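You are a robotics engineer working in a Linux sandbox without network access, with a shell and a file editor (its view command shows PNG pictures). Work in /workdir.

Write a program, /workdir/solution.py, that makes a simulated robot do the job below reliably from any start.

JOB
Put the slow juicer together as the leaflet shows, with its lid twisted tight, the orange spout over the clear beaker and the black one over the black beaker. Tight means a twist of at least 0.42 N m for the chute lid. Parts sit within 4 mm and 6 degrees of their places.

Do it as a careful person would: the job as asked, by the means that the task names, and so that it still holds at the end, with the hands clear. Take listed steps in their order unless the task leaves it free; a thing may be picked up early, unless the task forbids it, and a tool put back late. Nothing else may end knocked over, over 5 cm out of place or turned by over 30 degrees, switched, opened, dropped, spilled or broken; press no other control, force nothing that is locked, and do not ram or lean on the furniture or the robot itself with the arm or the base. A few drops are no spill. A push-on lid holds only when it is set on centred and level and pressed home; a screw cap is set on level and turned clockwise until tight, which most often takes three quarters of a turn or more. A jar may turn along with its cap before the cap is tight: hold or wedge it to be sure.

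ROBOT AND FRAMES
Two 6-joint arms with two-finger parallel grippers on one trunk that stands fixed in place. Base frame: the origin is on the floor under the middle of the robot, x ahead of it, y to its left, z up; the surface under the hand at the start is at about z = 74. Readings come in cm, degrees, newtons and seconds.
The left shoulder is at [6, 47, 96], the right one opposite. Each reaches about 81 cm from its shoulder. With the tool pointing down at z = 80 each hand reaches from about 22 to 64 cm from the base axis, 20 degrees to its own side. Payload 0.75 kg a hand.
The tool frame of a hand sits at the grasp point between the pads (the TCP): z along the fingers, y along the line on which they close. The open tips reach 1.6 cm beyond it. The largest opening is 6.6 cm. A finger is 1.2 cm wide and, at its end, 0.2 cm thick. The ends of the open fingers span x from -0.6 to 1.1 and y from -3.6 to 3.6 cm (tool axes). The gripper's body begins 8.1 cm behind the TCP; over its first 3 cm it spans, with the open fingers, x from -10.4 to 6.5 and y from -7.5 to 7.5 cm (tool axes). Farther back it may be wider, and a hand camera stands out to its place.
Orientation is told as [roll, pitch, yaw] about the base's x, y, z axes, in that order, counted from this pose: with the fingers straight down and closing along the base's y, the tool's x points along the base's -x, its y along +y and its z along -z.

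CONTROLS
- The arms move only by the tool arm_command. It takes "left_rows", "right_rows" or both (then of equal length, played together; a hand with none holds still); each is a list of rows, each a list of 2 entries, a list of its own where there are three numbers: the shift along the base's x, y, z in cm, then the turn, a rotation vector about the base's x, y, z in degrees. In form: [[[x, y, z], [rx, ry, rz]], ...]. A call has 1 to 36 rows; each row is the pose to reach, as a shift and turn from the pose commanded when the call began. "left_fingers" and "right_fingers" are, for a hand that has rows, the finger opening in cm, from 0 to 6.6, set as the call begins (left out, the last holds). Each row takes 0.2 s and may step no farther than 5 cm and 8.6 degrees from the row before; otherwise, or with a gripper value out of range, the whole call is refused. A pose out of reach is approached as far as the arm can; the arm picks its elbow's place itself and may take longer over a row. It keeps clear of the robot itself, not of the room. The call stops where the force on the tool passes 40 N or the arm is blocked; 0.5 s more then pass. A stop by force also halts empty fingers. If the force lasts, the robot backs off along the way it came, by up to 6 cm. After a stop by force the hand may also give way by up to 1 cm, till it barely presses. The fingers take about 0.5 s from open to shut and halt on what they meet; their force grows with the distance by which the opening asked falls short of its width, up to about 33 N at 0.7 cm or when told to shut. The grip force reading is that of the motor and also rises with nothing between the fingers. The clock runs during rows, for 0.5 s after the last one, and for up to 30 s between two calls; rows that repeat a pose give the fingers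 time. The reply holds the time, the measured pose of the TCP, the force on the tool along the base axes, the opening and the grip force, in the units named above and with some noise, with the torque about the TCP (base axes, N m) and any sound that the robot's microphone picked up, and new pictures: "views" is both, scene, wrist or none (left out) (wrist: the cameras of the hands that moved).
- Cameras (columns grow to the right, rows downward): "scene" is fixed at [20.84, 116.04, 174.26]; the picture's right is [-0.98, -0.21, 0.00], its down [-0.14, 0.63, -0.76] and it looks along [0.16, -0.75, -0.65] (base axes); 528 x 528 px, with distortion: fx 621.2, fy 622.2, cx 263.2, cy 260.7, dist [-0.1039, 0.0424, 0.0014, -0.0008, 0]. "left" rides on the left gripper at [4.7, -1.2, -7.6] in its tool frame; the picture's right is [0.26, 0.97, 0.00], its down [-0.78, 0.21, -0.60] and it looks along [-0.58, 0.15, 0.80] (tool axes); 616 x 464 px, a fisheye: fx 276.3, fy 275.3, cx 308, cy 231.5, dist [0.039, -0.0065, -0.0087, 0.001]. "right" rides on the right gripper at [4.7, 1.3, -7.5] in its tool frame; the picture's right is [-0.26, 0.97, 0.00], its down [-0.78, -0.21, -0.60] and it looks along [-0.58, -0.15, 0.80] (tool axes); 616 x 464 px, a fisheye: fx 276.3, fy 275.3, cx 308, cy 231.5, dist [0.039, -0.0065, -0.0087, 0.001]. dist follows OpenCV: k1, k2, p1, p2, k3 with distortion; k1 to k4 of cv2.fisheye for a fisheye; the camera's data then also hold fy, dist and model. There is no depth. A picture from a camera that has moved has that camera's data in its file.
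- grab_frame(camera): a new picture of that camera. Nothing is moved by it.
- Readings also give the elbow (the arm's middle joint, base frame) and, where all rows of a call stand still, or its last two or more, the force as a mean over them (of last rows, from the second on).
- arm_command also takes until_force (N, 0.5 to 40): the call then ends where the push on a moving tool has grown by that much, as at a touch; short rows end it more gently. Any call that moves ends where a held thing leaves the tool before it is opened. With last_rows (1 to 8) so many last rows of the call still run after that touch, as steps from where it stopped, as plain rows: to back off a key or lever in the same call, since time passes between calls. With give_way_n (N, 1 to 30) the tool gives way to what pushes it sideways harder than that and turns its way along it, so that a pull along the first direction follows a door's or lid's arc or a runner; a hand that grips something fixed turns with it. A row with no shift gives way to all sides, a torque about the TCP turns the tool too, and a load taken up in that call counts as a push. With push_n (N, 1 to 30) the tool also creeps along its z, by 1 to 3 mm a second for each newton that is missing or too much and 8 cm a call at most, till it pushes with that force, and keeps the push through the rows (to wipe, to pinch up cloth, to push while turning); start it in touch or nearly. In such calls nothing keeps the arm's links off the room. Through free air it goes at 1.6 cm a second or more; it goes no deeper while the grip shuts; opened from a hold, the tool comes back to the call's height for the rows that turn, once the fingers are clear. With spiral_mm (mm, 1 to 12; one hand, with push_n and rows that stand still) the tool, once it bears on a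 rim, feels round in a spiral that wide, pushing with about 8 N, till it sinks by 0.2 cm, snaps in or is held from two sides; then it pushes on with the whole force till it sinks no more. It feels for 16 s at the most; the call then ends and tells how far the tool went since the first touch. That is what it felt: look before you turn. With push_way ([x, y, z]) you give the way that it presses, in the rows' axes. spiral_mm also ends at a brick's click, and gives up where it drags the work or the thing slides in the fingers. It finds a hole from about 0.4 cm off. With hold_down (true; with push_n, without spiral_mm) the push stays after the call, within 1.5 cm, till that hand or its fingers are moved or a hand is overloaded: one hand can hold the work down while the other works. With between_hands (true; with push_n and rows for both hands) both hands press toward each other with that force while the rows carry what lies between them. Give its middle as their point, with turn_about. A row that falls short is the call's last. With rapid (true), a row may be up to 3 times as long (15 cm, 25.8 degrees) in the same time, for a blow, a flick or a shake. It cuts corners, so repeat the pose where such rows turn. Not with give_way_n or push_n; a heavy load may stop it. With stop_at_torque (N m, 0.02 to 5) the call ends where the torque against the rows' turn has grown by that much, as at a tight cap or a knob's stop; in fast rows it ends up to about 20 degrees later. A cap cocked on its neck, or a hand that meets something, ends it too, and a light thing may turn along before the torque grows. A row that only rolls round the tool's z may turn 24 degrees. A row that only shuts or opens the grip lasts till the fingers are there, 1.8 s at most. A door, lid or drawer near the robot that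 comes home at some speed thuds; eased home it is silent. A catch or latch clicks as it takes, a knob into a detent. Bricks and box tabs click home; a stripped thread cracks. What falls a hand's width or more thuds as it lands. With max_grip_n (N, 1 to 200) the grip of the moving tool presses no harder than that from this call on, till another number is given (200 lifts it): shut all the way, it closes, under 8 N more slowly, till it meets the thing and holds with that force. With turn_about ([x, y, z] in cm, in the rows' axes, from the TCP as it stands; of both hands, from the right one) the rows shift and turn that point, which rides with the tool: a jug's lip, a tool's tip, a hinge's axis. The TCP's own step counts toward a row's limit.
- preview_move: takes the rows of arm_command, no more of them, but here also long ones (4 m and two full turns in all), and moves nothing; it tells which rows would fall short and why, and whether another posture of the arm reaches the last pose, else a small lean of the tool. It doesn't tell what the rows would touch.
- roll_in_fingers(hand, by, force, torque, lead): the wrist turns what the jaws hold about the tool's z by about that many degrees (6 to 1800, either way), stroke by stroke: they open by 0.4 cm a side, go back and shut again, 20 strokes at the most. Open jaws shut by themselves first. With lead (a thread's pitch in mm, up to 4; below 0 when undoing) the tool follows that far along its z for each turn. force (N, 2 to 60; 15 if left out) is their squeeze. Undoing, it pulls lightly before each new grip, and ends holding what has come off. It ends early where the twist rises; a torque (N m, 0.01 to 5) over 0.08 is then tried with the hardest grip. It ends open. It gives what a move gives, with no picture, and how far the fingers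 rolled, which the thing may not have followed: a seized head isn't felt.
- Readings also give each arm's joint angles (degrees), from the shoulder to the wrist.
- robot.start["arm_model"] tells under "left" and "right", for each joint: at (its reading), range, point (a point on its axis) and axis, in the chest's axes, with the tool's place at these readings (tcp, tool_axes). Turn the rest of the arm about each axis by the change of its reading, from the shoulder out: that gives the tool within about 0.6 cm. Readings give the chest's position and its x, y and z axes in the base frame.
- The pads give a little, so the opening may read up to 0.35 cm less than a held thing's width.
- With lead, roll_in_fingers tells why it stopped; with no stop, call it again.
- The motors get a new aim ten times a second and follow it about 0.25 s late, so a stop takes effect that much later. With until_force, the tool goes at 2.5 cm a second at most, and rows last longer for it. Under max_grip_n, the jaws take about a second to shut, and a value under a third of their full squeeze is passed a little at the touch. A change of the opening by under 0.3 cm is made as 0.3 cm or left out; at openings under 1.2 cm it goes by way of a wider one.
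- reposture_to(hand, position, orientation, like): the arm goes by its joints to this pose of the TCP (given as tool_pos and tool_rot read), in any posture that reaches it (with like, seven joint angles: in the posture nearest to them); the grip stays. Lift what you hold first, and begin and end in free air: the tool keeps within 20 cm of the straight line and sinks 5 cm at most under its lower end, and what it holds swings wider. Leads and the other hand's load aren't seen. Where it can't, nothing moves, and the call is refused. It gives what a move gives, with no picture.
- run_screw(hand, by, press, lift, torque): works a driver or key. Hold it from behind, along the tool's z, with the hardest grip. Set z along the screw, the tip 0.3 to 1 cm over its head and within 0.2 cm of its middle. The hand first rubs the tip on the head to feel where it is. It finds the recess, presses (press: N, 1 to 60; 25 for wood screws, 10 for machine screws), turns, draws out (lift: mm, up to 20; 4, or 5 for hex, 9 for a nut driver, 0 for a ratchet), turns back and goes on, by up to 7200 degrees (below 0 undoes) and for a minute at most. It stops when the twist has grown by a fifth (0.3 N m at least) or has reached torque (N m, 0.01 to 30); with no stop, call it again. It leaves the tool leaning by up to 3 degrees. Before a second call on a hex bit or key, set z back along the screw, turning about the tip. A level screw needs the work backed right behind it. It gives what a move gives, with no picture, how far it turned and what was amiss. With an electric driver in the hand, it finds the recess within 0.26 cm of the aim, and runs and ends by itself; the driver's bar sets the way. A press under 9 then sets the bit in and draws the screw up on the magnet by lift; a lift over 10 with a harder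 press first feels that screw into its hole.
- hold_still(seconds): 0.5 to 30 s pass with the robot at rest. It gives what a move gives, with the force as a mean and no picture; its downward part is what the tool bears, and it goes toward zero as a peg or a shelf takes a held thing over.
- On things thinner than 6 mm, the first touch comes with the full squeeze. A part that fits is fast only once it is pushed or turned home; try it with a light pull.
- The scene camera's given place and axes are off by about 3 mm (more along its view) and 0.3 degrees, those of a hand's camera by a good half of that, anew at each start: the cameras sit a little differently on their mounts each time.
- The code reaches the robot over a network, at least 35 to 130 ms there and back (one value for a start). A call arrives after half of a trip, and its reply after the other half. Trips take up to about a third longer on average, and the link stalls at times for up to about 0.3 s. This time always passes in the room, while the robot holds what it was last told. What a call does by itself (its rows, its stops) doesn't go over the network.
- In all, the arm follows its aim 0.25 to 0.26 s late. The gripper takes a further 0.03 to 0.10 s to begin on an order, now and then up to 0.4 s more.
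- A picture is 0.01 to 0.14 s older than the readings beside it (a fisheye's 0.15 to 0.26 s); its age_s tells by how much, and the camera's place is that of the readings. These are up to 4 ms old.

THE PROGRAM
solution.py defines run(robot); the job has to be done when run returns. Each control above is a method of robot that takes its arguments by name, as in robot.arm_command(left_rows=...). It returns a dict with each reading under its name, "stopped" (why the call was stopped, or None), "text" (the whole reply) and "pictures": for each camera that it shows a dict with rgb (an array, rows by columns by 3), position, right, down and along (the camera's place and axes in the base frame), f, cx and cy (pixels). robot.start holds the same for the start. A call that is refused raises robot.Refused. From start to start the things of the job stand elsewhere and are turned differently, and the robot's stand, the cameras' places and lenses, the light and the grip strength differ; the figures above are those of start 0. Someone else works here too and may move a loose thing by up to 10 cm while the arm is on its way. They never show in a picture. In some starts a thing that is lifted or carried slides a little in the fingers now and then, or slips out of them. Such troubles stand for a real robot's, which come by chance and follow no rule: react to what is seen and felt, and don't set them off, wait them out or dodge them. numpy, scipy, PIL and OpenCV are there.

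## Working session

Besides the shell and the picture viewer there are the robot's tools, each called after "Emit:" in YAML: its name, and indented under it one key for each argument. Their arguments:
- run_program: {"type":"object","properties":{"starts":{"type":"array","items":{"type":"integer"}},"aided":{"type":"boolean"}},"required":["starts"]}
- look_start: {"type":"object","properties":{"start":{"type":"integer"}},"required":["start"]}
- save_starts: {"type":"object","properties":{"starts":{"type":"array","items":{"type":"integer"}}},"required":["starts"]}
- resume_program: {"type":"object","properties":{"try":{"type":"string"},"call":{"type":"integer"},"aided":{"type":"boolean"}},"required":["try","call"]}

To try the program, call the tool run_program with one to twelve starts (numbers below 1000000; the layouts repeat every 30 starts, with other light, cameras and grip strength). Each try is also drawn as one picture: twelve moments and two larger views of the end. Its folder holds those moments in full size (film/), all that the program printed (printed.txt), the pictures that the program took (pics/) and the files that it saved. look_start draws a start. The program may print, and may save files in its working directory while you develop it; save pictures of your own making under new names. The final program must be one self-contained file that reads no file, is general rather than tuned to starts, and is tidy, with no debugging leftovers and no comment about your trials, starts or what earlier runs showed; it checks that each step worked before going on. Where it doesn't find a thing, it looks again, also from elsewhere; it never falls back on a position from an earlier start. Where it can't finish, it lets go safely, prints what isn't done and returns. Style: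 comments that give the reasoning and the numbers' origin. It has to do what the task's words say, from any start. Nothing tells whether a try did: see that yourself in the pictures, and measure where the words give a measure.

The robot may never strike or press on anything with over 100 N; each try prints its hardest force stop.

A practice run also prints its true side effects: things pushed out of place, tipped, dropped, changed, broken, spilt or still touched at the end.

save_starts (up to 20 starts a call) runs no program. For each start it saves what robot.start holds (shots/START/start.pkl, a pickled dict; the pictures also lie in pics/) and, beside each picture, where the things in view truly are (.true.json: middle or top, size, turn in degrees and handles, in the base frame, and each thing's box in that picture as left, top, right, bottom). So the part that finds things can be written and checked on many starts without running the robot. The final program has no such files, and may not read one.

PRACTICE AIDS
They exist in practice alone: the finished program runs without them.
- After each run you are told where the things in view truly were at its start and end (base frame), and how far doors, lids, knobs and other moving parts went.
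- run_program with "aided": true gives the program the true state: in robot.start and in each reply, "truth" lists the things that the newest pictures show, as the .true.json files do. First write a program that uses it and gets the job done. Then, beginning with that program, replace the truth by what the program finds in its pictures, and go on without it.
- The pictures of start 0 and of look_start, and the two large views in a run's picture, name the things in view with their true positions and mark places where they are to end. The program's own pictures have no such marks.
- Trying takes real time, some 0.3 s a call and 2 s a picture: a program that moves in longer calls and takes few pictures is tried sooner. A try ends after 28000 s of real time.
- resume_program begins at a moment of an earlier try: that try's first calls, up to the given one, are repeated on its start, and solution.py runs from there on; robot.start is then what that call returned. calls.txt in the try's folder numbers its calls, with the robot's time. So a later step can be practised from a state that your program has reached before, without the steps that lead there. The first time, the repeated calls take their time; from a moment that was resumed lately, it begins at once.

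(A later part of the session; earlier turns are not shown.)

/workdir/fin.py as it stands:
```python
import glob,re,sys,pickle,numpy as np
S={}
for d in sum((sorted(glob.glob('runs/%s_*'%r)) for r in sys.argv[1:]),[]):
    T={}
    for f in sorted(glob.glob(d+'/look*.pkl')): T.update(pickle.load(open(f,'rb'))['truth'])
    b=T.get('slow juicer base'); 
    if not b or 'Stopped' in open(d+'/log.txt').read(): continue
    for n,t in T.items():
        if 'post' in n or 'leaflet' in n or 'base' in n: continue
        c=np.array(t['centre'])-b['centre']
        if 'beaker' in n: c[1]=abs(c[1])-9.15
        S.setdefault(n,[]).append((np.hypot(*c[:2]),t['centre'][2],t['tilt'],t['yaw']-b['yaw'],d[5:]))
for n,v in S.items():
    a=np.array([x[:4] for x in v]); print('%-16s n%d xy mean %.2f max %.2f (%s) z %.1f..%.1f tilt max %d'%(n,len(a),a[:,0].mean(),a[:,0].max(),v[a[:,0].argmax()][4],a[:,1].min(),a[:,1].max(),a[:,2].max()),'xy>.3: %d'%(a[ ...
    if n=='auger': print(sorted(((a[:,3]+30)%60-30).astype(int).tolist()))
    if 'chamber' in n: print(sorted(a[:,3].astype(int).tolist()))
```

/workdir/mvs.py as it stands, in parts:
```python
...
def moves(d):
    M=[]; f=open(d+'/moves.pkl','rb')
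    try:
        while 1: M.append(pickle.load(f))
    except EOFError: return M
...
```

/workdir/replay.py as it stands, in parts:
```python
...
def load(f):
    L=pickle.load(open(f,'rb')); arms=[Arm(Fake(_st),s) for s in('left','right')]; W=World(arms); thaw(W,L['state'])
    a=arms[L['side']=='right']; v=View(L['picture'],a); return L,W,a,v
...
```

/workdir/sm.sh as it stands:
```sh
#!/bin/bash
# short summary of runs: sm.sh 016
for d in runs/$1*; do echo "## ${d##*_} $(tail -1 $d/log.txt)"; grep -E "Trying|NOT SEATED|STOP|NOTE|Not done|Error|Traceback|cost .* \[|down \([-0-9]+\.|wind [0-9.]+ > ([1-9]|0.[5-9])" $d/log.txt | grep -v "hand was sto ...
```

Emit:
run_program:
  starts: [126,127,128,129,130,131,132,133,134,135,136,137]
  aided: true

```text
start 126: the program ran to its end; ended at 585 s after 457 calls; force stops 0; side effects: none; picture: runs/039_start126/film.png
truly, at the start (base frame, cm): juice beaker middle [55.1, -20.4, 77.3], turned 88.0 degrees; pulp beaker middle [59.0, 49.1, 77.3], turned -146.0 degrees; shaft seal middle [46.3, 37.0, 74.5], turned -137.0 degrees; juicing chamber middle [61.7, 36.5, 77.7], turned -175.0 degrees; wiper cage middle [44.8, -36.9, 77.2], turned 78.0 degrees; strainer cone middle [65.8, -25.4, 77.4], turned 40.0 degrees; auger middle [32.8, -7.8, 77.8], turned 118.0 degrees; feed funnel middle [38.4, 5.5, 75.7], turned 4.0 degrees; food pusher middle [57.9, -10.8, 77.9], turned -39.0 degrees; chute lid middle [40.8, 52.8, 77.3], turned -156.0 degrees; slow juicer base middle [53.0, 8.0, 80.7], turned -90.0 degrees
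truly, at the end (base frame, cm): juice beaker middle [53.0, -1.2, 78.5], turned 86.0 degrees; pulp beaker middle [53.1, 17.1, 78.5], turned 123.0 degrees; juicing chamber middle [53.2, 8.1, 87.2], turned -90.0 degrees; feed funnel middle [53.2, 8.0, 97.3], turned -17.0 degrees; food pusher middle [53.3, 8.0, 96.4], turned -38.0 degrees; chute lid middle [53.2, 8.1, 93.5], turned -56.0 degrees
END calls 457 t 585

start 127: the program ran to its end; ended at 802 s after 569 calls; force stops 0; side effects: none; picture: runs/039_start127/film.png
truly, at the start (base frame, cm): juice beaker middle [30.8, -30.8, 77.3], turned 161.0 degrees; pulp beaker middle [61.0, 41.6, 77.3], turned -108.0 degrees; shaft seal middle [33.4, 30.8, 74.5], turned -47.0 degrees; juicing chamber middle [55.8, 24.4, 77.7], turned -122.0 degrees; wiper cage middle [48.8, -28.9, 77.2], turned -138.0 degrees; strainer cone middle [68.0, -13.1, 77.4], turned -104.0 degrees; auger middle [41.3, -50.4, 77.8], turned 129.0 degrees; feed funnel middle [32.5, 11.7, 75.7], turned -118.0 degrees; food pusher middle [34.0, -12.4, 77.9], turned 130.0 degrees; chute lid middle [46.4, 46.9, 77.3], turned -138.0 degrees; slow juicer base middle [48.0, -2.0, 80.7], turned -90.0 degrees
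truly, at the end (base frame, cm): juice beaker middle [48.1, -11.1, 78.5], turned 91.0 degrees; pulp beaker middle [48.1, 7.1, 78.5], turned 134.0 degrees; juicing chamber middle [48.0, -2.2, 87.2], turned -90.0 degrees; feed funnel middle [48.0, -2.2, 97.3], turned -79.0 degrees; food pusher middle [31.6, -4.4, 76.2], turned 45.0 degrees; chute lid middle [48.0, -2.2, 93.5], turned -25.0 degrees
END calls 569 t 802

start 128: the program ran to its end; ended at 638 s after 478 calls; force stops 0; side effects: none; picture: runs/039_start128/film.png
truly, at the start (base frame, cm): juice beaker middle [53.3, -34.8, 77.3], turned -23.0 degrees; pulp beaker middle [51.2, 57.5, 77.3], turned -105.0 degrees; shaft seal middle [35.0, 46.8, 74.5], turned -69.0 degrees; juicing chamber middle [57.7, 35.5, 77.7], turned -139.0 degrees; wiper cage middle [62.8, -12.6, 77.2], turned -157.0 degrees; strainer cone middle [47.3, -19.7, 77.4], turned 21.0 degrees; auger middle [34.8, -10.1, 77.8], turned -125.0 degrees; feed funnel middle [33.2, 20.3, 75.7], turned 89.0 degrees; food pusher middle [29.1, -33.5, 77.9], turned -126.0 degrees; chute lid middle [34.8, 57.7, 77.3], turned 85.0 degrees; slow juicer base middle [48.0, 8.0, 80.7], turned -90.0 degrees
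truly, at the end (base frame, cm): juice beaker middle [48.1, -1.1, 78.5], turned -44.0 degrees; pulp beaker middle [48.1, 17.1, 78.5], turned 65.0 degrees; juicing chamber middle [48.1, 8.0, 87.2], turned -92.0 degrees; feed funnel middle [48.2, 8.0, 97.3], turned 30.0 degrees; food pusher middle [48.2, 8.1, 96.4], turned 134.0 degrees; chute lid middle [48.1, 8.0, 93.5], turned 164.0 degrees
END calls 478 t 638

start 129: the program ran to its end; ended at 546 s after 432 calls; force stops 0; side effects: none; picture: runs/039_start129/film.png
truly, at the start (base frame, cm): juice beaker middle [26.1, -30.3, 77.3], turned 103.0 degrees; pulp beaker middle [54.9, 38.8, 77.3], turned 111.0 degrees; shaft seal middle [30.4, 28.7, 74.5], turned 152.0 degrees; juicing chamber middle [44.0, 23.4, 77.7], turned -99.0 degrees; wiper cage middle [60.6, -17.5, 77.2], turned -46.0 degrees; strainer cone middle [48.4, -36.0, 77.4], turned -57.0 degrees; auger middle [30.6, -46.3, 77.8], turned 55.0 degrees; feed funnel middle [28.6, 13.2, 75.7], turned -127.0 degrees; food pusher middle [30.6, -7.8, 77.9], turned -138.0 degrees; chute lid middle [31.2, 42.2, 77.3], turned -83.0 degrees; slow juicer base middle [43.0, -2.0, 80.7], turned -90.0 degrees
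truly, at the end (base frame, cm): juice beaker middle [43.0, -11.1, 78.5], turned 44.0 degrees; pulp beaker middle [43.1, 7.1, 78.5], turned 102.0 degrees; juicing chamber middle [43.1, -2.0, 87.2], turned -91.0 degrees; feed funnel middle [43.2, -2.0, 97.3], turned -99.0 degrees; food pusher middle [43.2, -1.9, 96.4], turned -48.0 degrees; chute lid middle [43.1, -2.0, 93.5], turned -84.0 degrees
END calls 432 t 546

start 130: the program ran to its end; ended at 539 s after 431 calls; force stops 0; side effects: none; picture: runs/039_start130/film.png
truly, at the start (base frame, cm): juice beaker middle [31.2, -27.2, 77.3], turned 91.0 degrees; pulp beaker middle [45.7, 58.2, 77.3], turned 136.0 degrees; shaft seal middle [50.2, 14.1, 74.5], turned -142.0 degrees; juicing chamber middle [43.0, 40.2, 77.7], turned -68.0 degrees; wiper cage middle [56.8, -3.2, 77.2], turned 149.0 degrees; strainer cone middle [49.2, -26.4, 77.4], turned -117.0 degrees; auger middle [26.6, -10.7, 77.8], turned 115.0 degrees; feed funnel middle [24.0, 21.9, 75.7], turned -157.0 degrees; food pusher middle [24.3, 0.5, 77.9], turned 78.0 degrees; chute lid middle [23.4, 50.3, 77.3], turned -90.0 degrees; slow juicer base middle [38.0, 13.0, 80.7], turned -90.0 degrees; juicer leaflet middle [62.8, 40.1, 87.3], turned -92.0 degrees
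truly, at the end (base frame, cm): juice beaker middle [38.0, 3.9, 78.5], turned -118.0 degrees; pulp beaker middle [38.1, 22.1, 78.5], turned -74.0 degrees; juicing chamber middle [38.0, 12.9, 87.2], turned -93.0 degrees; feed funnel middle [38.0, 12.8, 97.3], turned -22.0 degrees; food pusher middle [37.9, 12.9, 96.4], turned 147.0 degrees; chute lid middle [38.0, 12.9, 93.5], turned -22.0 degrees; juicer leaflet middle [62.8, 40.1, 87.3], turned -92.0 degrees; long post middle [43.0, -80.5, 81.7], turned -90.0 degrees
END calls 431 t 539

start 131: the program ran to its end; ended at 580 s after 456 calls; force stops 0; side effects: none; picture: runs/039_start131/film.png
truly, at the start (base frame, cm): juice beaker middle [33.7, -23.9, 77.3], turned 98.0 degrees; pulp beaker middle [44.7, 66.0, 77.3], turned 65.0 degrees; shaft seal middle [59.4, 59.2, 74.5], turned -70.0 degrees; juicing chamber middle [47.6, 34.7, 77.7], turned 1.0 degrees; wiper cage middle [25.4, 18.5, 77.2], turned 179.0 degrees; strainer cone middle [47.7, -20.3, 77.4], turned -168.0 degrees; auger middle [28.3, -14.4, 77.8], turned 28.0 degrees; feed funnel middle [28.9, 34.7, 75.7], turned -1.0 degrees; food pusher middle [43.8, -6.8, 77.9], turned 63.0 degrees; chute lid middle [30.8, 50.8, 77.3], turned 81.0 degrees; slow juicer base middle [43.0, 13.0, 80.7], turned -90.0 degrees
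truly, at the end (base frame, cm): juice beaker middle [43.1, 3.8, 78.5], turned 27.0 degrees; pulp beaker middle [43.1, 22.2, 78.5], turned 15.0 degrees; juicing chamber middle [43.1, 12.9, 87.2], turned -92.0 degrees; feed funnel middle [43.1, 12.9, 97.3], turned 45.0 degrees; food pusher middle [43.1, 12.9, 96.4], turned 74.0 degrees; chute lid middle [43.1, 12.9, 93.5], turned 59.0 degrees; long post middle [48.0, -80.5, 81.7], turned -90.0 degrees
END calls 456 t 580

start 132: the program ran to its end; ended at 662 s after 576 calls; force stops 0; side effects: none; picture: runs/039_start132/film.png
truly, at the start (base frame, cm): juice beaker middle [48.8, -26.2, 77.3], turned -82.0 degrees; pulp beaker middle [59.2, 30.3, 77.3], turned 102.0 degrees; shaft seal middle [39.0, 30.2, 74.5], turned 175.0 degrees; juicing chamber middle [49.5, 16.5, 77.7], turned 162.0 degrees; wiper cage middle [63.8, -16.1, 77.2], turned -61.0 degrees; strainer cone middle [53.7, -41.1, 77.4], turned 58.0 degrees; auger middle [29.2, -38.4, 77.8], turned -137.0 degrees; feed funnel middle [30.8, -11.2, 75.7], turned -174.0 degrees; food pusher middle [28.8, -27.6, 77.9], turned 172.0 degrees; chute lid middle [34.0, 41.3, 77.3], turned 24.0 degrees; slow juicer base middle [48.0, -7.0, 80.7], turned -90.0 degrees
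truly, at the end (base frame, cm): juice beaker middle [48.1, -16.1, 78.5], turned 46.0 degrees; pulp beaker middle [48.1, 2.1, 78.5], turned 81.0 degrees; juicing chamber middle [47.9, -7.0, 87.2], turned -91.0 degrees; feed funnel middle [47.9, -7.0, 97.3], turned -165.0 degrees; food pusher middle [48.0, -7.1, 96.4], turned -78.0 degrees; chute lid middle [47.9, -7.0, 93.5], turned 7.0 degrees
END calls 576 t 662

start 133: the program ran to its end; ended at 556 s after 443 calls; force stops 0; side effects: none; picture: runs/039_start133/film.png
truly, at the start (base frame, cm): juice beaker middle [47.5, -19.7, 77.3], turned 148.0 degrees; pulp beaker middle [53.0, 48.3, 77.3], turned -1.0 degrees; shaft seal middle [37.8, 33.8, 74.5], turned -78.0 degrees; juicing chamber middle [48.1, 30.5, 77.7], turned -103.0 degrees; wiper cage middle [67.2, -25.4, 77.2], turned -23.0 degrees; strainer cone middle [34.0, -26.5, 77.4], turned 82.0 degrees; auger middle [31.9, -13.7, 77.8], turned -148.0 degrees; feed funnel middle [32.8, 19.5, 75.7], turned -44.0 degrees; food pusher middle [35.7, -5.0, 77.9], turned -111.0 degrees; chute lid middle [32.6, 49.4, 77.3], turned -95.0 degrees; slow juicer base middle [48.0, 3.0, 80.7], turned -90.0 degrees
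truly, at the end (base frame, cm): juice beaker middle [48.0, -6.1, 78.5], turned -107.0 degrees; pulp beaker middle [48.1, 12.1, 78.5], turned -156.0 degrees; juicing chamber middle [48.1, 3.0, 87.2], turned -92.0 degrees; feed funnel middle [48.1, 3.0, 97.3], turned -110.0 degrees; food pusher middle [48.3, 3.0, 96.4], turned -155.0 degrees; chute lid middle [48.1, 3.0, 93.5], turned 3.0 degrees
END calls 443 t 556

start 134: the program ran to its end; ended at 585 s after 442 calls; force stops 0; side effects: none; picture: runs/039_start134/film.png
truly, at the start (base frame, cm): juice beaker middle [40.5, -41.2, 77.3], turned 170.0 degrees; pulp beaker middle [30.6, 12.9, 77.3], turned -53.0 degrees; shaft seal middle [34.0, 32.8, 74.5], turned -24.0 degrees; juicing chamber middle [49.0, 21.8, 77.7], turned 166.0 degrees; wiper cage middle [38.5, -23.9, 77.2], turned -123.0 degrees; strainer cone middle [59.9, -35.6, 77.4], turned 46.0 degrees; auger middle [63.2, -21.2, 77.8], turned -46.0 degrees; feed funnel middle [32.7, 0.3, 75.7], turned 88.0 degrees; food pusher middle [43.4, -49.3, 77.9], turned 103.0 degrees; chute lid middle [48.1, 42.5, 77.3], turned 130.0 degrees; slow juicer base middle [48.0, -2.0, 80.7], turned -90.0 degrees
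truly, at the end (base frame, cm): juice beaker middle [48.1, -11.1, 78.5], turned -20.0 degrees; pulp beaker middle [48.1, 7.1, 78.5], turned 7.0 degrees; juicing chamber middle [48.1, -2.1, 87.2], turned -92.0 degrees; feed funnel middle [48.1, -2.1, 97.3], turned -169.0 degrees; food pusher middle [48.0, -2.1, 96.4], turned -97.0 degrees; chute lid middle [48.1, -2.1, 93.5], turned 103.0 degrees
END calls 442 t 585

start 135: the program ran to its end; ended at 542 s after 419 calls; force stops 0; side effects: none; picture: runs/039_start135/film.png
truly, at the start (base frame, cm): juice beaker middle [33.4, -13.5, 77.3], turned -59.0 degrees; pulp beaker middle [62.0, 51.2, 77.3], turned -89.0 degrees; shaft seal middle [23.9, 32.6, 74.5], turned -86.0 degrees; juicing chamber middle [43.8, 36.7, 77.7], turned -141.0 degrees; wiper cage middle [62.8, -8.1, 77.2], turned -143.0 degrees; strainer cone middle [49.7, -30.3, 77.4], turned -169.0 degrees; auger middle [25.0, 6.5, 77.8], turned -155.0 degrees; feed funnel middle [26.6, 21.5, 75.7], turned -79.0 degrees; food pusher middle [37.2, -31.9, 77.9], turned -128.0 degrees; chute lid middle [32.1, 55.0, 77.3], turned -108.0 degrees; slow juicer base middle [43.0, 8.0, 80.7], turned -90.0 degrees
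truly, at the end (base frame, cm): juice beaker middle [43.0, -1.1, 78.5], turned -118.0 degrees; pulp beaker middle [43.1, 17.2, 78.5], turned -169.0 degrees; juicing chamber middle [42.9, 7.9, 87.2], turned -90.0 degrees; feed funnel middle [43.0, 8.0, 97.3], turned -48.0 degrees; food pusher middle [43.1, 8.0, 96.4], turned 162.0 degrees; chute lid middle [42.9, 7.9, 93.5], turned -138.0 degrees
END calls 419 t 542

start 136: the program ran to its end; ended at 639 s after 478 calls; force stops 0; side effects: none; picture: runs/039_start136/film.png
truly, at the start (base frame, cm): juice beaker middle [34.5, -10.6, 77.3], turned 77.0 degrees; pulp beaker middle [58.0, 46.0, 77.3], turned 166.0 degrees; shaft seal middle [39.8, 17.0, 74.5], turned -30.0 degrees; juicing chamber middle [58.5, 31.8, 77.7], turned 177.0 degrees; wiper cage middle [38.8, -29.7, 77.2], turned 89.0 degrees; strainer cone middle [53.6, -19.6, 77.4], turned 119.0 degrees; auger middle [38.5, 3.5, 77.8], turned 92.0 degrees; feed funnel middle [41.0, 35.4, 75.7], turned 44.0 degrees; food pusher middle [42.2, -20.4, 77.9], turned -95.0 degrees; chute lid middle [45.1, 52.3, 77.3], turned -149.0 degrees; slow juicer base middle [53.0, 8.0, 80.7], turned -90.0 degrees
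truly, at the end (base frame, cm): juice beaker middle [53.0, -1.3, 78.5], turned -170.0 degrees; pulp beaker middle [53.0, 17.1, 78.5], turned 26.0 degrees; juicing chamber middle [53.0, 8.1, 87.2], turned -92.0 degrees; feed funnel middle [53.0, 8.0, 97.3], turned -16.0 degrees; food pusher middle [53.1, 8.0, 96.4], turned 162.0 degrees; chute lid middle [53.0, 8.1, 93.5], turned -38.0 degrees
END calls 478 t 639

start 137: the program ran to its end; ended at 533 s after 431 calls; force stops 0; side effects: none; picture: runs/039_start137/film.png
truly, at the start (base frame, cm): juice beaker middle [31.5, -36.6, 77.3], turned 175.0 degrees; pulp beaker middle [44.0, 34.0, 77.3], turned 3.0 degrees; shaft seal middle [30.0, 39.2, 74.5], turned 177.0 degrees; juicing chamber middle [40.7, 21.7, 77.7], turned 3.0 degrees; wiper cage middle [62.9, -19.5, 77.2], turned -7.0 degrees; strainer cone middle [49.7, -38.0, 77.4], turned -110.0 degrees; auger middle [44.9, -50.6, 77.8], turned -174.0 degrees; feed funnel middle [25.0, 21.7, 75.7], turned 175.0 degrees; food pusher middle [39.7, -21.9, 77.9], turned 121.0 degrees; chute lid middle [44.3, 46.0, 77.3], turned -9.0 degrees; slow juicer base middle [43.0, -2.0, 80.7], turned -90.0 degrees
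truly, at the end (base frame, cm): juice beaker middle [43.0, -11.1, 78.5], turned 125.0 degrees; pulp beaker middle [43.1, 7.1, 78.5], turned -157.0 degrees; juicing chamber middle [43.1, -2.0, 87.2], turned -91.0 degrees; feed funnel middle [43.1, -2.0, 97.3], turned -113.0 degrees; food pusher middle [43.1, -2.1, 96.4], turned 41.0 degrees; chute lid middle [43.1, -2.0, 93.5], turned 101.0 degrees
END calls 431 t 533
```

```bash
cd /workdir; export OMP_NUM_THREADS=1; ./sm.sh 039 150 10; python fin.py 039; grep -n "pusher" runs/039_start127/log.txt | head -3; awk '/== .*pusher/{f=1} f' runs/039_start127/log.txt | sed 's/; the commanded pose.*//' | cut -c1-250
```

```text
## start126 END calls 457 t 585
== [379] pusher: right tilt 20 az 40>70 cost 0.9 [37.00  2.00] lean 0
Trying again: the pusher is not where it was
0.63 0.59 0.68 0.75 0.79 0.76 0.85 
## start127 END calls 569 t 802
  [419] STOPPED stopped in row 7 (right hand): the held thing left the tool
  [419] NOTE heard thud
Trying again: the right hand did not get there: stopped in row 7 (right hand): the held thing left the tool
== [425] pusher: right tilt 110 az 70>-66 cost 11.7 [28.30 -3.10] lean 85
== [452] pusher: right tilt 50 az 122>130 cost 4.1 [31.00 -5.80] lean 0
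Trying again: the fingers have not closed well on the pusher
== [466] pusher: right tilt 50 az 122>130 cost 4.1 [31.00 -5.80] lean 0
Trying again: the fingers have not closed well on the pusher
== [480] pusher: right tilt 50 az 122>130 cost 4.0 [31.00 -5.80] lean 0
Trying again: the fingers have not closed well on the pusher
0.46 0.66 0.73 0.69 0.69 0.67 1.22 
## start128 END calls 478 t 638
0.40 0.56 0.63 0.67 0.54 0.61 0.84 
## start129 END calls 432 t 546
0.42 0.65 0.69 0.70 0.67 0.66 1.12 
## start130 END calls 431 t 539
0.48 0.59 0.58 0.62 0.63 0.73 0.96 
## start131 END calls 456 t 580
  [212] STOPPED stopped in row 6 (right hand): the held thing left the tool
Trying again: the right hand did not get there: stopped in row 6 (right hand): the held thing left the tool
0.53 0.55 0.49 0.58 0.61 0.80 0.97 
## start132 END calls 576 t 662
   [68] down (0.22, 0.11) 0.9(-1,1,-3|1) 0.7(-3,2,-6|5) 0.7(-4,5,-12|8) F [-10.80   9.70   8.40]
   [75] down (-0.22, -0.11) 1.4(0,-1,-2|-3) 1.2(-1,2,-5|-2) 0.7(-1,1,-6|1) 0.7(-2,3,-11|6) F [ 7.30 -7.10  6.10]
   [87] down (-0.11, 0.22) 0.8(2,-1,1|1) 0.3(-0,0,0|2) 0.1(-1,1,-4|3) 0.1(-2,2,-9|10) F [-12.20  12.80  10.50]
   [212] down (0.22, 0.11) 1.3(-0,0,-0|-1) 1.1(0,2,-3|0) 0.8(0,2,-6|2) 0.7(-3,2,-11|12) F [ 1.20 -4.90 11.80]
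   [225] down (-0.22, -0.11) 2.1(1,1,-5|-3) 1.1(2,-0,-0|-3) 0.9(-0,0,-4|-2) 0.8(0,1,-8|0) 0.8(-1,2,-14|8) F [-1.30  1.20  7.60]
Trying again: the cage has moved
   [510] down (0.22, 0.11) 2.2(-1,1,-6|2) 1.2(0,0,-1|-0) 1.2(-0,1,-7|5) 1.2(-1,1,-12|6) F [10.10 -9.00  6.10]
   [519] down (-0.22, -0.11) 2.1(-1,1,-3|2) 1.3(1,-0,-1|-1) 1.2(-2,1,-6|8) 1.3(-2,2,-12|10) F [ 7.30 -3.50  9.50]
   [531] down (-0.11, 0.22) 1.8(-0,0,-3|2) 1.0(-0,0,-0|2) 0.9(-0,0,-4|3) 0.1(1,-1,-2|2) 0.0(0,-0,-7|5) 0.0(-0,-0,-9|7) F [ 9.50 -8.90  7.00]
0.61 0.62 0.68 0.66 0.65 0.73 0.91 
## start133 END calls 443 t 556
0.23 0.54 0.55 0.63 0.64 0.62 0.87 
## start134 END calls 442 t 585
0.31 0.51 0.55 0.67 0.71 0.66 0.69 
## start135 END calls 419 t 542
   [262] wind 1.2 > 0.5
0.60 0.63 0.57 0.64 0.60 0.85 0.88 
## start136 END calls 478 t 639
== [406] pusher: right tilt 20 az 110>70 cost 1.4 [35.20  0.20] lean 0
0.67 0.59 0.67 0.66 0.67 0.69 0.83 
## start137 END calls 431 t 533
0.63 0.62 0.64 0.58 0.63 0.79 0.83 
juice beaker     n11 xy mean 0.08 max 0.15 (039_start136) z 78.5..78.5 tilt max 0 xy>.3: 0
pulp beaker      n11 xy mean 0.11 max 0.11 (039_start129) z 78.5..78.5 tilt max 0 xy>.3: 0
shaft seal       n11 xy mean 0.06 max 0.10 (039_start131) z 84.0..84.0 tilt max 0 xy>.3: 0
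juicing chamber  n11 xy mean 0.12 max 0.22 (039_start126) z 87.2..87.2 tilt max 0 xy>.3: 0
[-3, -2, -2, -2, -2, -2, -1, -1, -1, 0, 0]
wiper cage       n11 xy mean 0.17 max 0.30 (039_start126) z 87.1..87.1 tilt max 0 xy>.3: 0
strainer cone    n11 xy mean 0.13 max 0.20 (039_start126) z 87.3..87.3 tilt max 0 xy>.3: 0
auger            n11 xy mean 0.03 max 0.10 (039_start137) z 88.3..88.3 tilt max 0 xy>.3: 0
[-6, -4, -2, 0, 0, 0, 0, 0, 1, 2, 3]
feed funnel      n11 xy mean 0.13 max 0.20 (039_start126) z 97.3..97.3 tilt max 0 xy>.3: 0
food pusher      n11 xy mean 0.17 max 0.30 (039_start126) z 96.4..96.4 tilt max 0 xy>.3: 0
chute lid        n11 xy mean 0.12 max 0.22 (039_start126) z 93.5..93.5 tilt max 0 xy>.3: 0
127:== [406] pusher: right tilt 38 az 139>50 cost 1.8 
135:== [425] pusher: right tilt 110 az 70>-66 cost 11.7 [28.30 -3.10] lean 85
143:== [452] pusher: right tilt 50 az 122>130 cost 4.1 [31.00 -5.80] lean 0
== [406] pusher: right tilt 38 az 139>50 cost 1.8 
  [410] t557 look r:base89/89 juic94/96 push83/90 | rel [-13.92 -10.56   3.84] lean 0.0 err [ 0.08 -0.16 -0.11] truelean 0
  [413] t560 look r:base93/89 push87/80 | rel [-14.01 -10.54   3.86] lean 0.3 err [-0.01 -0.14 -0.09] truelean 0
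  [418] t566 look r:base93/94 push81/78 | rel [-13.93 -10.53   6.88] lean 0.6 err [-0.03 -0.13 -0.07] truelean 0 w2.61
  [419] STOPPED stopped in row 7 (right hand): the held thing left the tool
  [419] NOTE heard thud
Trying again: the right hand did not get there: stopped in row 7 (right hand): the held thing left the tool
  [425] t579 look r:base93/88 cham96/97 lid92/88 funn99/93 pulp85/79 juic89/82 push93/87 | rel [-10.22  -1.87   2.39] lean 82.0 err [-0.02 -0.07  0.04] truelean 85
== [425] pusher: right tilt 110 az 70>-66 cost 11.7 [28.30 -3.10] lean 85
  [428] t594 look r:base92/91 push91/86 | rel [-10.21  -1.88   2.31] lean 82.0 err [-0.01 -0.08 -0.04] truelean 85
  [431] t596 look r:base92/94 juic82/77 push93/90 | rel [-10.20  -1.89   2.25] lean 82.2 err [ 0.00 -0.09 -0.10] truelean 85
  [436] t603 look r:base98/98 push74/65 | rel [-10.05  -1.74   5.30] lean 82.2 err [-0.05 -0.04 -0.15] truelean 85 w3.73
  [440] t618 look r:base99/100 push72/66 | rel [-17.16  -4.19   5.28] lean 85.8 err [ 0.04  0.01 -0.17] truelean 89 w3.73
  [443] t621 look r:base100/100 push73/67 | rel [-16.94  -4.20   4.01] lean 85.1 err [ 0.06  0.00 -0.14] truelean 88 w3.73
   [447] down (0, 0) 0.4(-1,-1,-1|2) -0.0(-1,-0,-3|5) -0.1(-1,-1,-8|14) F [-3.80 -8.60 13.90]
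  [452] t630 look r:base95/95 push93/86 | rel [-16.68  -3.75   2.16] lean 83.0 err [ 0.02 -0.05 -0.19] truelean 85
== [452] pusher: right tilt 50 az 122>130 cost 4.1 [31.00 -5.80] lean 0
  [455] t640 look r:base90/90 pulp85/87 juic92/90 push92/86 | rel [-16.77  -3.67   2.17] lean 83.2 err [-0.07  0.03 -0.18] truelean 85
  [458] t643 look r:base92/87 push88/85 | rel [-16.80  -3.66   2.18] lean 83.3 err [-0.10  0.04 -0.17] truelean 85
Trying again: the fingers have not closed well on the pusher
== [466] pusher: right tilt 50 az 122>130 cost 4.1 [31.00 -5.80] lean 0
  [469] t659 look r:base91/89 pulp84/85 juic93/90 push94/88 | rel [-16.68  -3.53   2.17] lean 83.4 err [-0.08  0.07 -0.08] truelean 85
  [472] t662 look r:base90/88 push88/83 | rel [-16.69  -3.50   2.17] lean 83.5 err [-0.09  0.10 -0.08] truelean 85
Trying again: the fingers have not closed well on the pusher
== [480] pusher: right tilt 50 az 122>130 cost 4.0 [31.00 -5.80] lean 0
  [483] t679 look r:base90/90 pulp88/92 juic93/89 push94/86 | rel [-16.68  -3.33   2.16] lean 83.6 err [-0.08  0.07 -0.09] truelean 85
  [486] t682 look r:base91/85 juic68/63 push86/82 | rel [-16.67  -3.32   2.16] lean 83.6 err [-0.07  0.08 -0.09] truelean 85
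Trying again: the fingers have not closed well on the pusher
== [495] pusher: right tilt 50 az 122>130 cost 4.0 [31.00 -5.80] lean 0
  [498] t699 look r:base90/90 pulp86/90 juic94/90 push94/86 | rel [-16.67  -3.23   2.15] lean 83.6 err [-0.07  0.07 -0.10] truelean 85
  [501] t702 look r:base90/89 push88/82 | rel [-16.66  -3.23   2.15] lean 83.6 err [-0.06  0.07 -0.10] truelean 85
Trying again: the fingers have not closed well on the pusher
== [509] pusher: right tilt 50 az 123>130 cost 4.0 [31.00 -5.80] lean 0
  [512] t718 look r:base90/90 pulp88/95 juic94/91 push93/89 | rel [-16.62  -3.08   2.14] lean 83.6 err [-0.12  0.02 -0.11] truelean 85
  [515] t721 look r:base91/89 push89/87 | rel [-16.62  -3.05   2.14] lean 83.6 err [-0.12  0.05 -0.11] truelean 85
Trying again: the fingers have not closed well on the pusher
== [523] pusher: right tilt 50 az 123>130 cost 4.0 [31.00 -5.80] lean 0
  [526] t738 look r:base92/89 pulp88/91 juic94/93 push92/85 | rel [-16.61  -2.86   2.14] lean 83.6 err [-0.11  0.04 -0.11] truelean 85
  [529] t741 look r:base90/88 juic69/62 push89/83 | rel [-16.61  -2.86   2.14] lean 83.6 err [-0.11  0.04 -0.11] truelean 85
Trying again: the fingers have not closed well on the pusher
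== [537] pusher: right tilt 50 az 123>130 cost 4.0 [31.00 -5.80] lean 0
  [540] t757 look r:base92/91 pulp89/92 juic94/89 push94/85 | rel [-16.55  -2.69   2.13] lean 83.6 err [-0.15  0.01 -0.12] truelean 85
  [543] t760 look r:base89/89 juic69/62 push89/84 | rel [-16.55  -2.65   2.14] lean 83.6 err [-0.15  0.05 -0.11] truelean 85
Trying again: the fingers have not closed well on the pusher
== [551] pusher: right tilt 50 az 123>130 cost 4.0 [31.00 -5.80] lean 0
  [554] t777 look r:base92/92 pulp85/92 juic94/92 push91/85 | rel [-16.51  -2.54   2.13] lean 83.6 err [-0.11  0.06 -0.12] truelean 85
  [557] t780 look r:juic70/64 push90/81 | rel [-16.52  -2.48   2.14] lean 83.6 err [-0.12  0.12 -0.11] truelean 85
Trying again: the fingers have not closed well on the pusher
Stopped: the pusher is not in its place. Not done: pusher.
END calls 569 t 802
```

```bash
cd /workdir; python - <<'EOF'
import pickle
f=open('runs/039_start127/moves.pkl','rb')
while True:
    try: m=pickle.load(f)
    except EOFError: break
    if 428<=m['n']<=482: print(m['n'],m['side'],m['kw'].get('max_grip_n'),'w%.2f'%m['width'],m['grip'],m['force'],len(m['path']))
EOF
grep -n "pusher" src/c_shapes.py; grep -n "pusher" -B1 -A4 src/c_shapes.py | sed -n 1,40p; ls runs/039_start127/pics | tail -30 | tr '\n' ' '
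```

```text
429 right None w5.58 0.1 [0.6 1.5 2.8] 3
432 right None w5.58 0.1 [-4.9 -5.8  3.5] 8
433 right 200 w3.73 27.0 [-1.4 -4.3  3.8] 1
434 right None w3.73 27.5 [ 0.9  0.5 -5.9] 4
438 right None w3.73 26.8 [-0.4  1.3  2.2] 58
441 right None w3.73 27.2 [-4.6 -9.6  1.5] 3
444 right None w3.73 27.2 [ -3.2 -10.9   2.6] 1
445 right None w3.73 26.7 [-2.6 -7.6  2.4] 1
446 right None w3.73 27.1 [-2.7 -7.8  5. ] 1
447 right None w3.73 27.2 [-3.8 -8.6 13.9] 1
448 right 200 w5.64 0.1 [-2.8 -8.   1.4] 1
449 right None w5.64 0.1 [ 0.1 -0.1 -4.3] 5
450 right None w6.60 0.1 [ -3.7 -12.3   1.3] 4
453 right None w6.60 0.1 [-6.2 -5.9  0.8] 35
456 right None w5.61 0.0 [1.2 0.9 3. ] 3
459 right None w5.61 0.1 [-5.3 -4.8  2.7] 8
460 right 200 w4.22 26.5 [-5.4 -6.   2.9] 1
463 right 200 w5.94 0.0 [-4.1 -4.4  3.6] 1
464 right None w5.94 0.0 [ 4.8  5.6 -5.3] 5
465 right None w5.94 0.0 [ 5.2  5.8 -4.7] 3
466 right None w5.94 0.1 [ 5.9  5.  -4.8] 3
467 right None w6.60 0.1 [-0.5  0.9 -4.9] 4
470 right None w5.61 0.1 [0.6 0.3 3.7] 4
473 right None w5.61 0.0 [-4.  -4.   3.3] 8
474 right 200 w4.22 27.0 [-0.3 -0.7  1.9] 1
477 right 200 w5.91 0.0 [-0.9 -2.2  1.6] 1
478 right None w5.91 0.1 [ 4.9  4.8 -4.8] 5
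479 right None w5.91 0.1 [ 4.7  4.7 -4.9] 3
480 right None w5.91 0.1 [ 5.2  5.6 -3.5] 3
481 right None w6.60 0.1 [ 0.7  0.3 -4.7] 4
266:    "pusher": Shape(
265-        (RED, circle(3.8, 2.9, 20))),
266:    "pusher": Shape(
267-        [[(0, 0), (1.86, 0), (1.9, 4.78), (2.3, 4.78), (2.3, 5.1), (1.06, 5.1),
268-          (1.06, 6.6), (1.35, 7.05), (1.35, 7.66), (0, 7.66)]],
269-        [ring(1.86, 0), ring(2.3, 4.78), ring(2.3, 5.1), ring(1.06, 5.1), ring(1.35, 7.66)],
270-        [(1.9, 0.1, 1.9, 4.78), (1.06, 5.1, 1.06, 6.6), (1.35, 7.05, 1.35, 7.66)],
505_right.json 505_right.png 516_right.json 516_right.png 520_right.json 520_right.png 531_right.json 531_right.png 534_right.json 534_right.png 547_right.json 547_right.png 550_right.json 550_right.png 561_right.json 561_right.png 564_right.json 564_right.png 576_right.json 576_right.png 579_right.json 579_right.png 590_right.json 590_right.png 593_right.json 593_right.png 605_right.json 605_right.png 608_right.json 608_right.png 
```

```bash
cd /workdir; export OMP_NUM_THREADS=1; cat allp.py | head -30; rm -f v/a.png; python allp.py 039 127 428 486; grep -h "pusher: .* tilt \(50\|58\|64\|69\|90\|110\) .*lean" runs/*/log.txt | wc -l; grep -l "pusher: .* tilt \(50\|58\|64\|69\|90\|110\) .*lean" runs/*/log.txt
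```

```text
import sys,glob,os
from PIL import Image, ImageDraw
# allp.py RUN start from to -> all pictures of these calls
run,s,a,b=sys.argv[1],sys.argv[2],int(sys.argv[3]),int(sys.argv[4])
d=f'runs/{run}_start{s}'
L=[l.split() for l in open(d+'/calls.txt')]
grabs=[int(l[0]) for l in L if l[3]=='grab_frame']
pics=sorted([p for p in glob.glob(d+'/pics/*.png') if not os.path.basename(p).startswith('000')], key=lambda p:int(os.path.basename(p).split('_')[0]))
sel=[(g,p) for g,p in zip(grabs,pics) if a<=g<=b]
W,H,N=308,232,6
im=Image.new('RGB',(N*W,-(-len(sel)//N)*H))
for k,(g,p) in enumerate(sel):
    x=Image.open(p).convert('RGB').resize((W,H)); ImageDraw.Draw(x).text((4,4),f'{s} call {g} {os.path.basename(p)}',fill=(0,255,0)); im.paste(x,(k%N*W,k//N*H))
im.save('v/a.png')
13
runs/024_start38/log.txt
runs/024_start44/log.txt
runs/024_start46/log.txt
runs/039_start127/log.txt
```

View /workdir/v/a.png

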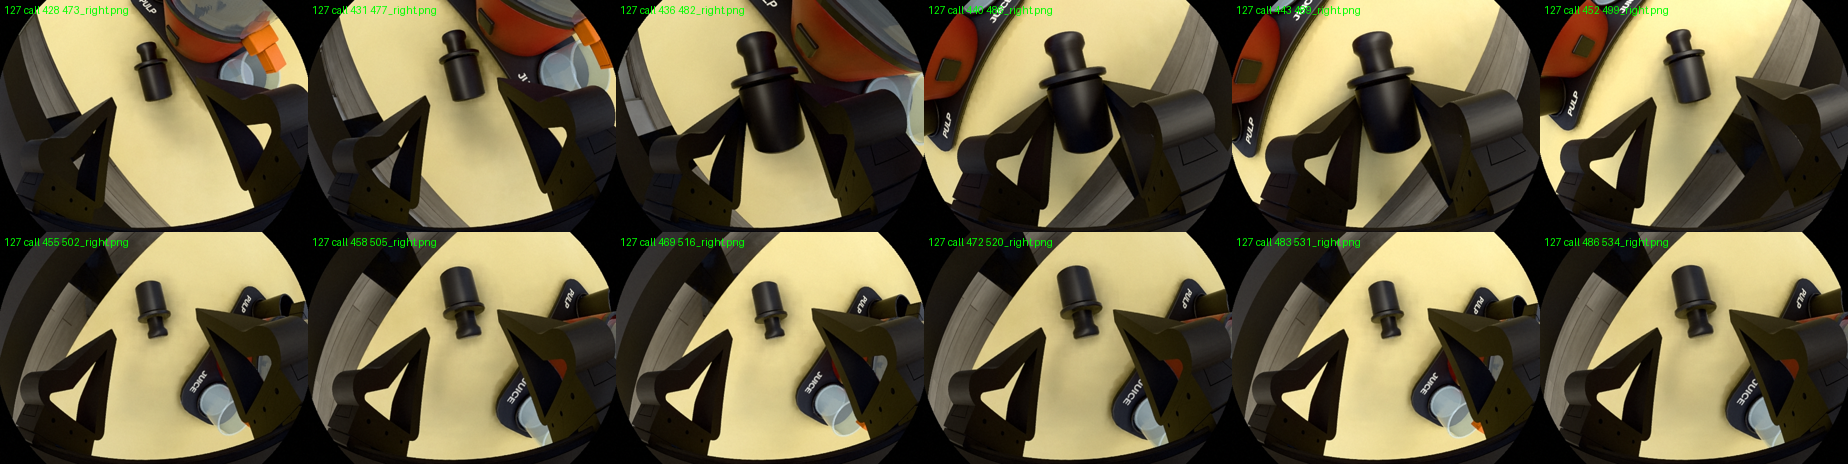

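```bash
cd /workdir; sed 's/; the commanded pose.*//' runs/039_start132/log.txt | cut -c1-240 | sed -n '9,62p'; awk '/== .*pusher/{f=1} f' runs/039_start132/log.txt | cut -c1-250;  grep -h "pusher: .* tilt .*" runs/024_start{38,44,46}/log.txt
```

```text
== [25] pulp beaker: left tilt 20 az -50>-70 cost 0.9 
  [29] t53 look l:pulp93/95 | rel [11.40 37.25  3.29] lean 0.0 err [ 0.20 -0.05 -0.06] truelean 0
  [32] t56 look l:pulp92/94 | rel [11.35 37.29  3.29] lean 0.0 err [ 0.15 -0.01 -0.06] truelean 0
  [37] t61 look l:pulp94/95 | rel [11.30 37.18  6.43] lean 0.1 err [ 0.20 -0.02 -0.02] truelean 0 w5.72
  [40] t66 look l:base90/90 pulp91/96 | rel [0.26 9.01 8.04] lean 0.2 err [ 0.06  0.01 -0.01] truelean 0 w5.72
  [43] t69 look l:base92/84 pulp93/95 | rel [-0.10  9.14  6.64] lean 0.2 err [ 0.00  0.04 -0.01] truelean 0 w5.72
   [48] down (0, 0) 0.9(-2,2,-3|3) 0.7(-1,1,-7|6) 0.6(-3,2,-12|10) F [-11.50  11.80  10.50]
  [50] t74 look l:base88/84 pulp91/94 | rel [0.27 8.92 5.14] lean 0.8 err [ 0.07  0.02 -0.01] truelean 1 w5.72
   [57] down (0, 0) 1.6(-1,-1,-5|-4) 0.9(-1,2,-4|-3) 0.6(-0,2,-7|0) 0.6(-1,2,-12|3) 0.5(-2,2,-14|4) F [ 6.70 -6.60  3.80]
  [59] t81 look l:base87/83 pulp92/94 | rel [0.15 9.08 5.02] lean 3.8 err [0.05 0.08 0.07] truelean 4 w5.72
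   [68] down (0.22, 0.11) 0.9(-1,1,-3|1) 0.7(-3,2,-6|5) 0.7(-4,5,-12|8) F [-10.80   9.70   8.40]
  [70] t90 look l:base86/88 pulp89/92 | rel [0.69 8.74 5.17] lean 0.5 err [-0.01  0.04  0.02] truelean 0 w5.72
   [75] down (-0.22, -0.11) 1.4(0,-1,-2|-3) 1.2(-1,2,-5|-2) 0.7(-1,1,-6|1) 0.7(-2,3,-11|6) F [ 7.30 -7.10  6.10]
  [77] t95 look l:base87/87 pulp94/93 | rel [-0.01  8.81  5.18] lean 2.9 err [-0.01  0.11  0.03] truelean 3 w5.72
   [87] down (-0.11, 0.22) 0.8(2,-1,1|1) 0.3(-0,0,0|2) 0.1(-1,1,-4|3) 0.1(-2,2,-9|10) F [-12.20  12.80  10.50]
  [92] t108 look l:base92/90 pulp91/97 | rel [0.11 9.08 4.49] lean 0.5 err [ 0.01 -0.02 -0.06] truelean 0
   SEATED pulp beaker off [0.06 0.06 0.02] lean 0.4 yaw 70.0 | true [48.1, 2.1, 78.5] tilt 0 yaw 81.0
== [92] juice beaker: right tilt 20 az -50>79 cost 1.5 
  [96] t118 look r:juic95/94 | rel [  0.92 -19.28   3.27] lean 0.0 err [ 0.12 -0.08 -0.08] truelean 0
  [99] t121 look r:juic90/88 | rel [  0.94 -19.28   3.28] lean 0.1 err [ 0.14 -0.08 -0.07] truelean 0
  [104] t127 look r:juic87/81 | rel [  1.21 -19.15   6.34] lean 0.9 err [ 0.11 -0.05 -0.01] truelean 1 w5.66
  [107] t134 look r:base97/89 juic85/87 | rel [ 0.05 -8.67  7.81] lean 1.9 err [-0.05  0.03  0.06] truelean 2 w5.66
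  [110] t137 look r:base89/86 juic90/88 | rel [-0.12 -9.17  6.58] lean 0.3 err [-0.02  0.03  0.03] truelean 0 w5.66
   [119] down (0, 0) 0.2(1,0,-0|2) 0.1(-0,-1,-5|10) 0.0(-1,-2,-9|18) F [-13.80  -9.20  18.30]
  [124] t149 look r:base95/90 juic91/92 | rel [ 0.03 -9.08  4.53] lean 0.1 err [-0.07  0.02 -0.02] truelean 0
   SEATED juice beaker off [-0.07  0.07  0.04] lean 0.1 yaw -145.6 | true [48.1, -16.1, 78.5] tilt 0 yaw 46.0
== [124] seal: left tilt 38 az -150>-60 cost 2.2 
  [128] t161 look l:pulp95/91 seal100/100 | rel [-8.83 37.21  0.50] lean 0.0 err [ 0.17  0.01 -0.05] truelean 0
  [131] t164 look l:seal98/98 | rel [-8.82 37.25  0.50] lean 0.0 err [ 0.18  0.05 -0.05] truelean 0
  [137] t172 look l:seal96/94 | rel [-8.91 37.20  3.53] lean 1.2 err [ 0.09 -0.10 -0.12] truelean 2 w2.87
  [140] t179 look l:base97/97 pulp82/82 juic89/89 seal98/98 | rel [-3.54  1.30 17.42] lean 1.0 err [ 0.06 -0.00 -0.13] truelean 1 w2.86
  [143] t182 look l:base96/96 juic83/84 seal100/100 | rel [-0.24  0.02 15.59] lean 0.4 err [ 0.06 -0.08 -0.06] truelean 1 w2.86
   [157] down (0, 0) 4.3(-1,1,-3|1) 3.4(-0,-1,-0|2) 3.0(-1,1,-1|2) 2.3(-1,1,-1|2) 1.8(-1,0,-1|2) 1.2(-1,0,-0|2) 0.6(-0,1,1|2) 0.0(-0,1,1|3) -0.1(-1,1,-4|9) -0.1(-1,2,-8|12) F [ 2.10 -1.80 11.50]
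  [162] t199 look l:base95/95 pulp82/91 seal91/84 | rel [-0.04 -0.08 10.01] lean 0.1 err [-0.04  0.02 -0.04] truelean 0
   SEATED seal off [ 0.08 -0.04  0.00] lean 0.1 yaw 179.3 | true [48.0, -7.1, 84.0] tilt 0 yaw -100.0
== [162] chamber: left tilt 51 az -108>0 cost 5.9 
  [165] t204 look l:base97/91 pulp97/92 seal100/69 cham94/96 | rel [ 1.71 23.49  3.72] lean 0.1 err [ 0.21 -0.01 -0.03] truelean 0 yaw 161.6/162.0
  [168] t207 look l:base97/95 pulp98/87 cham93/93 | rel [ 1.71 23.50  3.73] lean 0.1 err [ 0.21  0.00 -0.02] truelean 0 yaw 161.8/162.0
  [174] t215 look l:cham93/98 | rel [ 1.04 23.29  6.66] lean 3.0 err [ 0.14 -0.01 -0.09] truelean 3 yaw 165.5/166.0 w0.49
  [177] t224 look l:cham95/96 | rel [-6.90 -2.99 20.00] lean 0.3 err [-0.30 -0.29 -0.35] truelean 1 yaw -88.9/-88.0 w0.47
  [180] t227 look l:cham95/94 | rel [ 0.53  0.55 18.72] lean 0.2 err [-0.27 -0.35 -0.23] truelean 0 yaw -89.3/-89.0 w0.47
   [194] down (0, 0) 3.7(1,2,-1|1) 2.9(1,-2,2|0) 2.3(0,-0,2|0) 2.3(-0,1,-3|0) 1.9(-1,3,-4|3) 1.5(-1,2,-6|2) 0.7(-0,1,-4|3) 0.6(-1,1,-9|8) F [-2.90  4.30  7.50]
  [196] t239 look l:cham96/95 | rel [ 0.08 -0.26 13.96] lean 1.3 err [-0.22 -0.26 -0.29] truelean 2 yaw -88.4/-88.0 w0.46
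   [202] down (0, 0) 1.4(0,-0,-3|-3) 1.0(-0,2,-5|-1) 1.0(-1,2,-10|2) 1.0(-2,2,-15|4) F [  4.00 -10.10   4.50]
  [204] t244 look l:cham89/89 | rel [ 0.29 -0.10 14.06] lean 2.7 err [-0.21 -0.30 -0.29] truelean 3 yaw -91.2/-91.0 w0.42
   [212] down (0.22, 0.11) 1.3(-0,0,-0|-1) 1.1(0,2,-3|0) 0.8(0,2,-6|2) 0.7(-3,2,-11|12) F [ 1.20 -4.90 11.80]
  [214] t252 look l:cham92/91 | rel [ 0.59 -0.28 14.02] lean 0.8 err [-0.21 -0.38 -0.33] truelean 1 yaw -89.3/-90.0 w0.41
   [225] down (-0.22, -0.11) 2.1(1,1,-5|-3) 1.1(2,-0,-0|-3) 0.9(-0,0,-4|-2) 0.8(0,1,-8|0) 0.8(-1,2,-14|8) F [-1.30  1.20  7.60]
  [227] t262 look l:pulp65/62 cham90/86 | rel [-0.10  0.02 13.53] lean 3.3 err [ 0.00 -0.18 -0.02] truelean 3 yaw -91.1/-91.0 w0.40
  [232] t267 look l:pulp67/73 cham95/92 | rel [ 0.04 -0.02 13.24] lean 0.3 err [-0.06 -0.12 -0.01] truelean 0 yaw -92.5/-92.0
   SEATED chamber off [0.02 0.03 0.01] lean 0.2 yaw -1.9 | true [48.1, -6.9, 87.2] tilt 0 yaw -92.0
== [232] cage: right tilt 30 az 20>39 cost 0.7 
  [236] t278 look r:cage80/83 | rel [15.64 -8.80  3.16] lean 0.1 err [-0.16  0.30 -0.09] truelean 0
  [239] t281 look r:cage73/76 | rel [ 15.12 -16.43   3.19] lean 0.2 err [-0.18  0.37 -0.06] truelean 0
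== [536] pusher: right tilt 30 az -69>39 cost 1.2 
  [540] t621 look r:push79/81 | rel [-19.34 -20.41   3.86] lean 0.1 err [-0.14  0.19 -0.09] truelean 0
  [543] t624 look r:push82/80 | rel [-19.31 -20.23   3.85] lean 0.4 err [-0.11  0.37 -0.10] truelean 0
  [548] t630 look r:push91/83 | rel [-19.31 -20.31   6.97] lean 0.8 err [-0.11  0.39  0.02] truelean 1 w2.63
  [551] t636 look r:base94/91 lid77/76 funn98/96 juic76/74 push82/82 | rel [-8.61  5.22 31.81] lean 3.6 err [ 0.09  0.02 -0.04] truelean 4 w2.62
  [554] t640 look r:funn100/98 push90/86 | rel [ 0.14 -0.13 30.29] lean 1.9 err [ 0.14 -0.13 -0.16] truelean 1 w2.62
   [570] down (0, 0) 6.7(0,1,-0|-6) 6.6(-2,-1,-6|0) 5.2(-1,1,3|3) 4.7(-1,2,3|4) 4.6(-2,1,-2|4) 3.9(-2,1,-0|4) 3.2(0,-0,1|3) 2.8(1,0,0|3) 2.2(0,-0,-0|2) 1.9(-1,0,-2|2) 1.0(-1,1,1|2) 0.7(-1,0,-1|1) 0.2(-1,0,-2|2) 0.2(-2,-0,-7|6) F [8.00 5.70 6.00]
  [575] t658 look r:lid87/85 funn96/95 pulp68/85 push85/88 | rel [ 0.08 -0.05 22.15] lean 0.4 err [ 0.08  0.05 -0.30] truelean 0
   SEATED pusher off [-0.02  0.11  0.04] lean 0.3 yaw -158.2 | true [48.0, -7.1, 96.4] tilt 0 yaw -78.0
END calls 576 t 662
== [85] pusher: right tilt 56 az 150>39 cost 4.7 
== [110] pusher: right tilt 50 az 108>140 cost 3.4 [30.40  0.20] lean 0
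== [44] pusher: right tilt 38 az -100>50 cost 1.6 
== [61] pusher: right tilt 58 az -163>100 cost 7.6 [27.40 -7.00] lean 0
== [263] pusher: right tilt 20 az 110>70 cost 1.3 [35.80  0.20] lean 0
== [280] pusher: right tilt 64 az -79>110 cost 14.6 [41.20  3.20] lean 0
== [285] pusher: right tilt 69 az -79>100 cost 21.2 [41.20  3.20] lean 0
```

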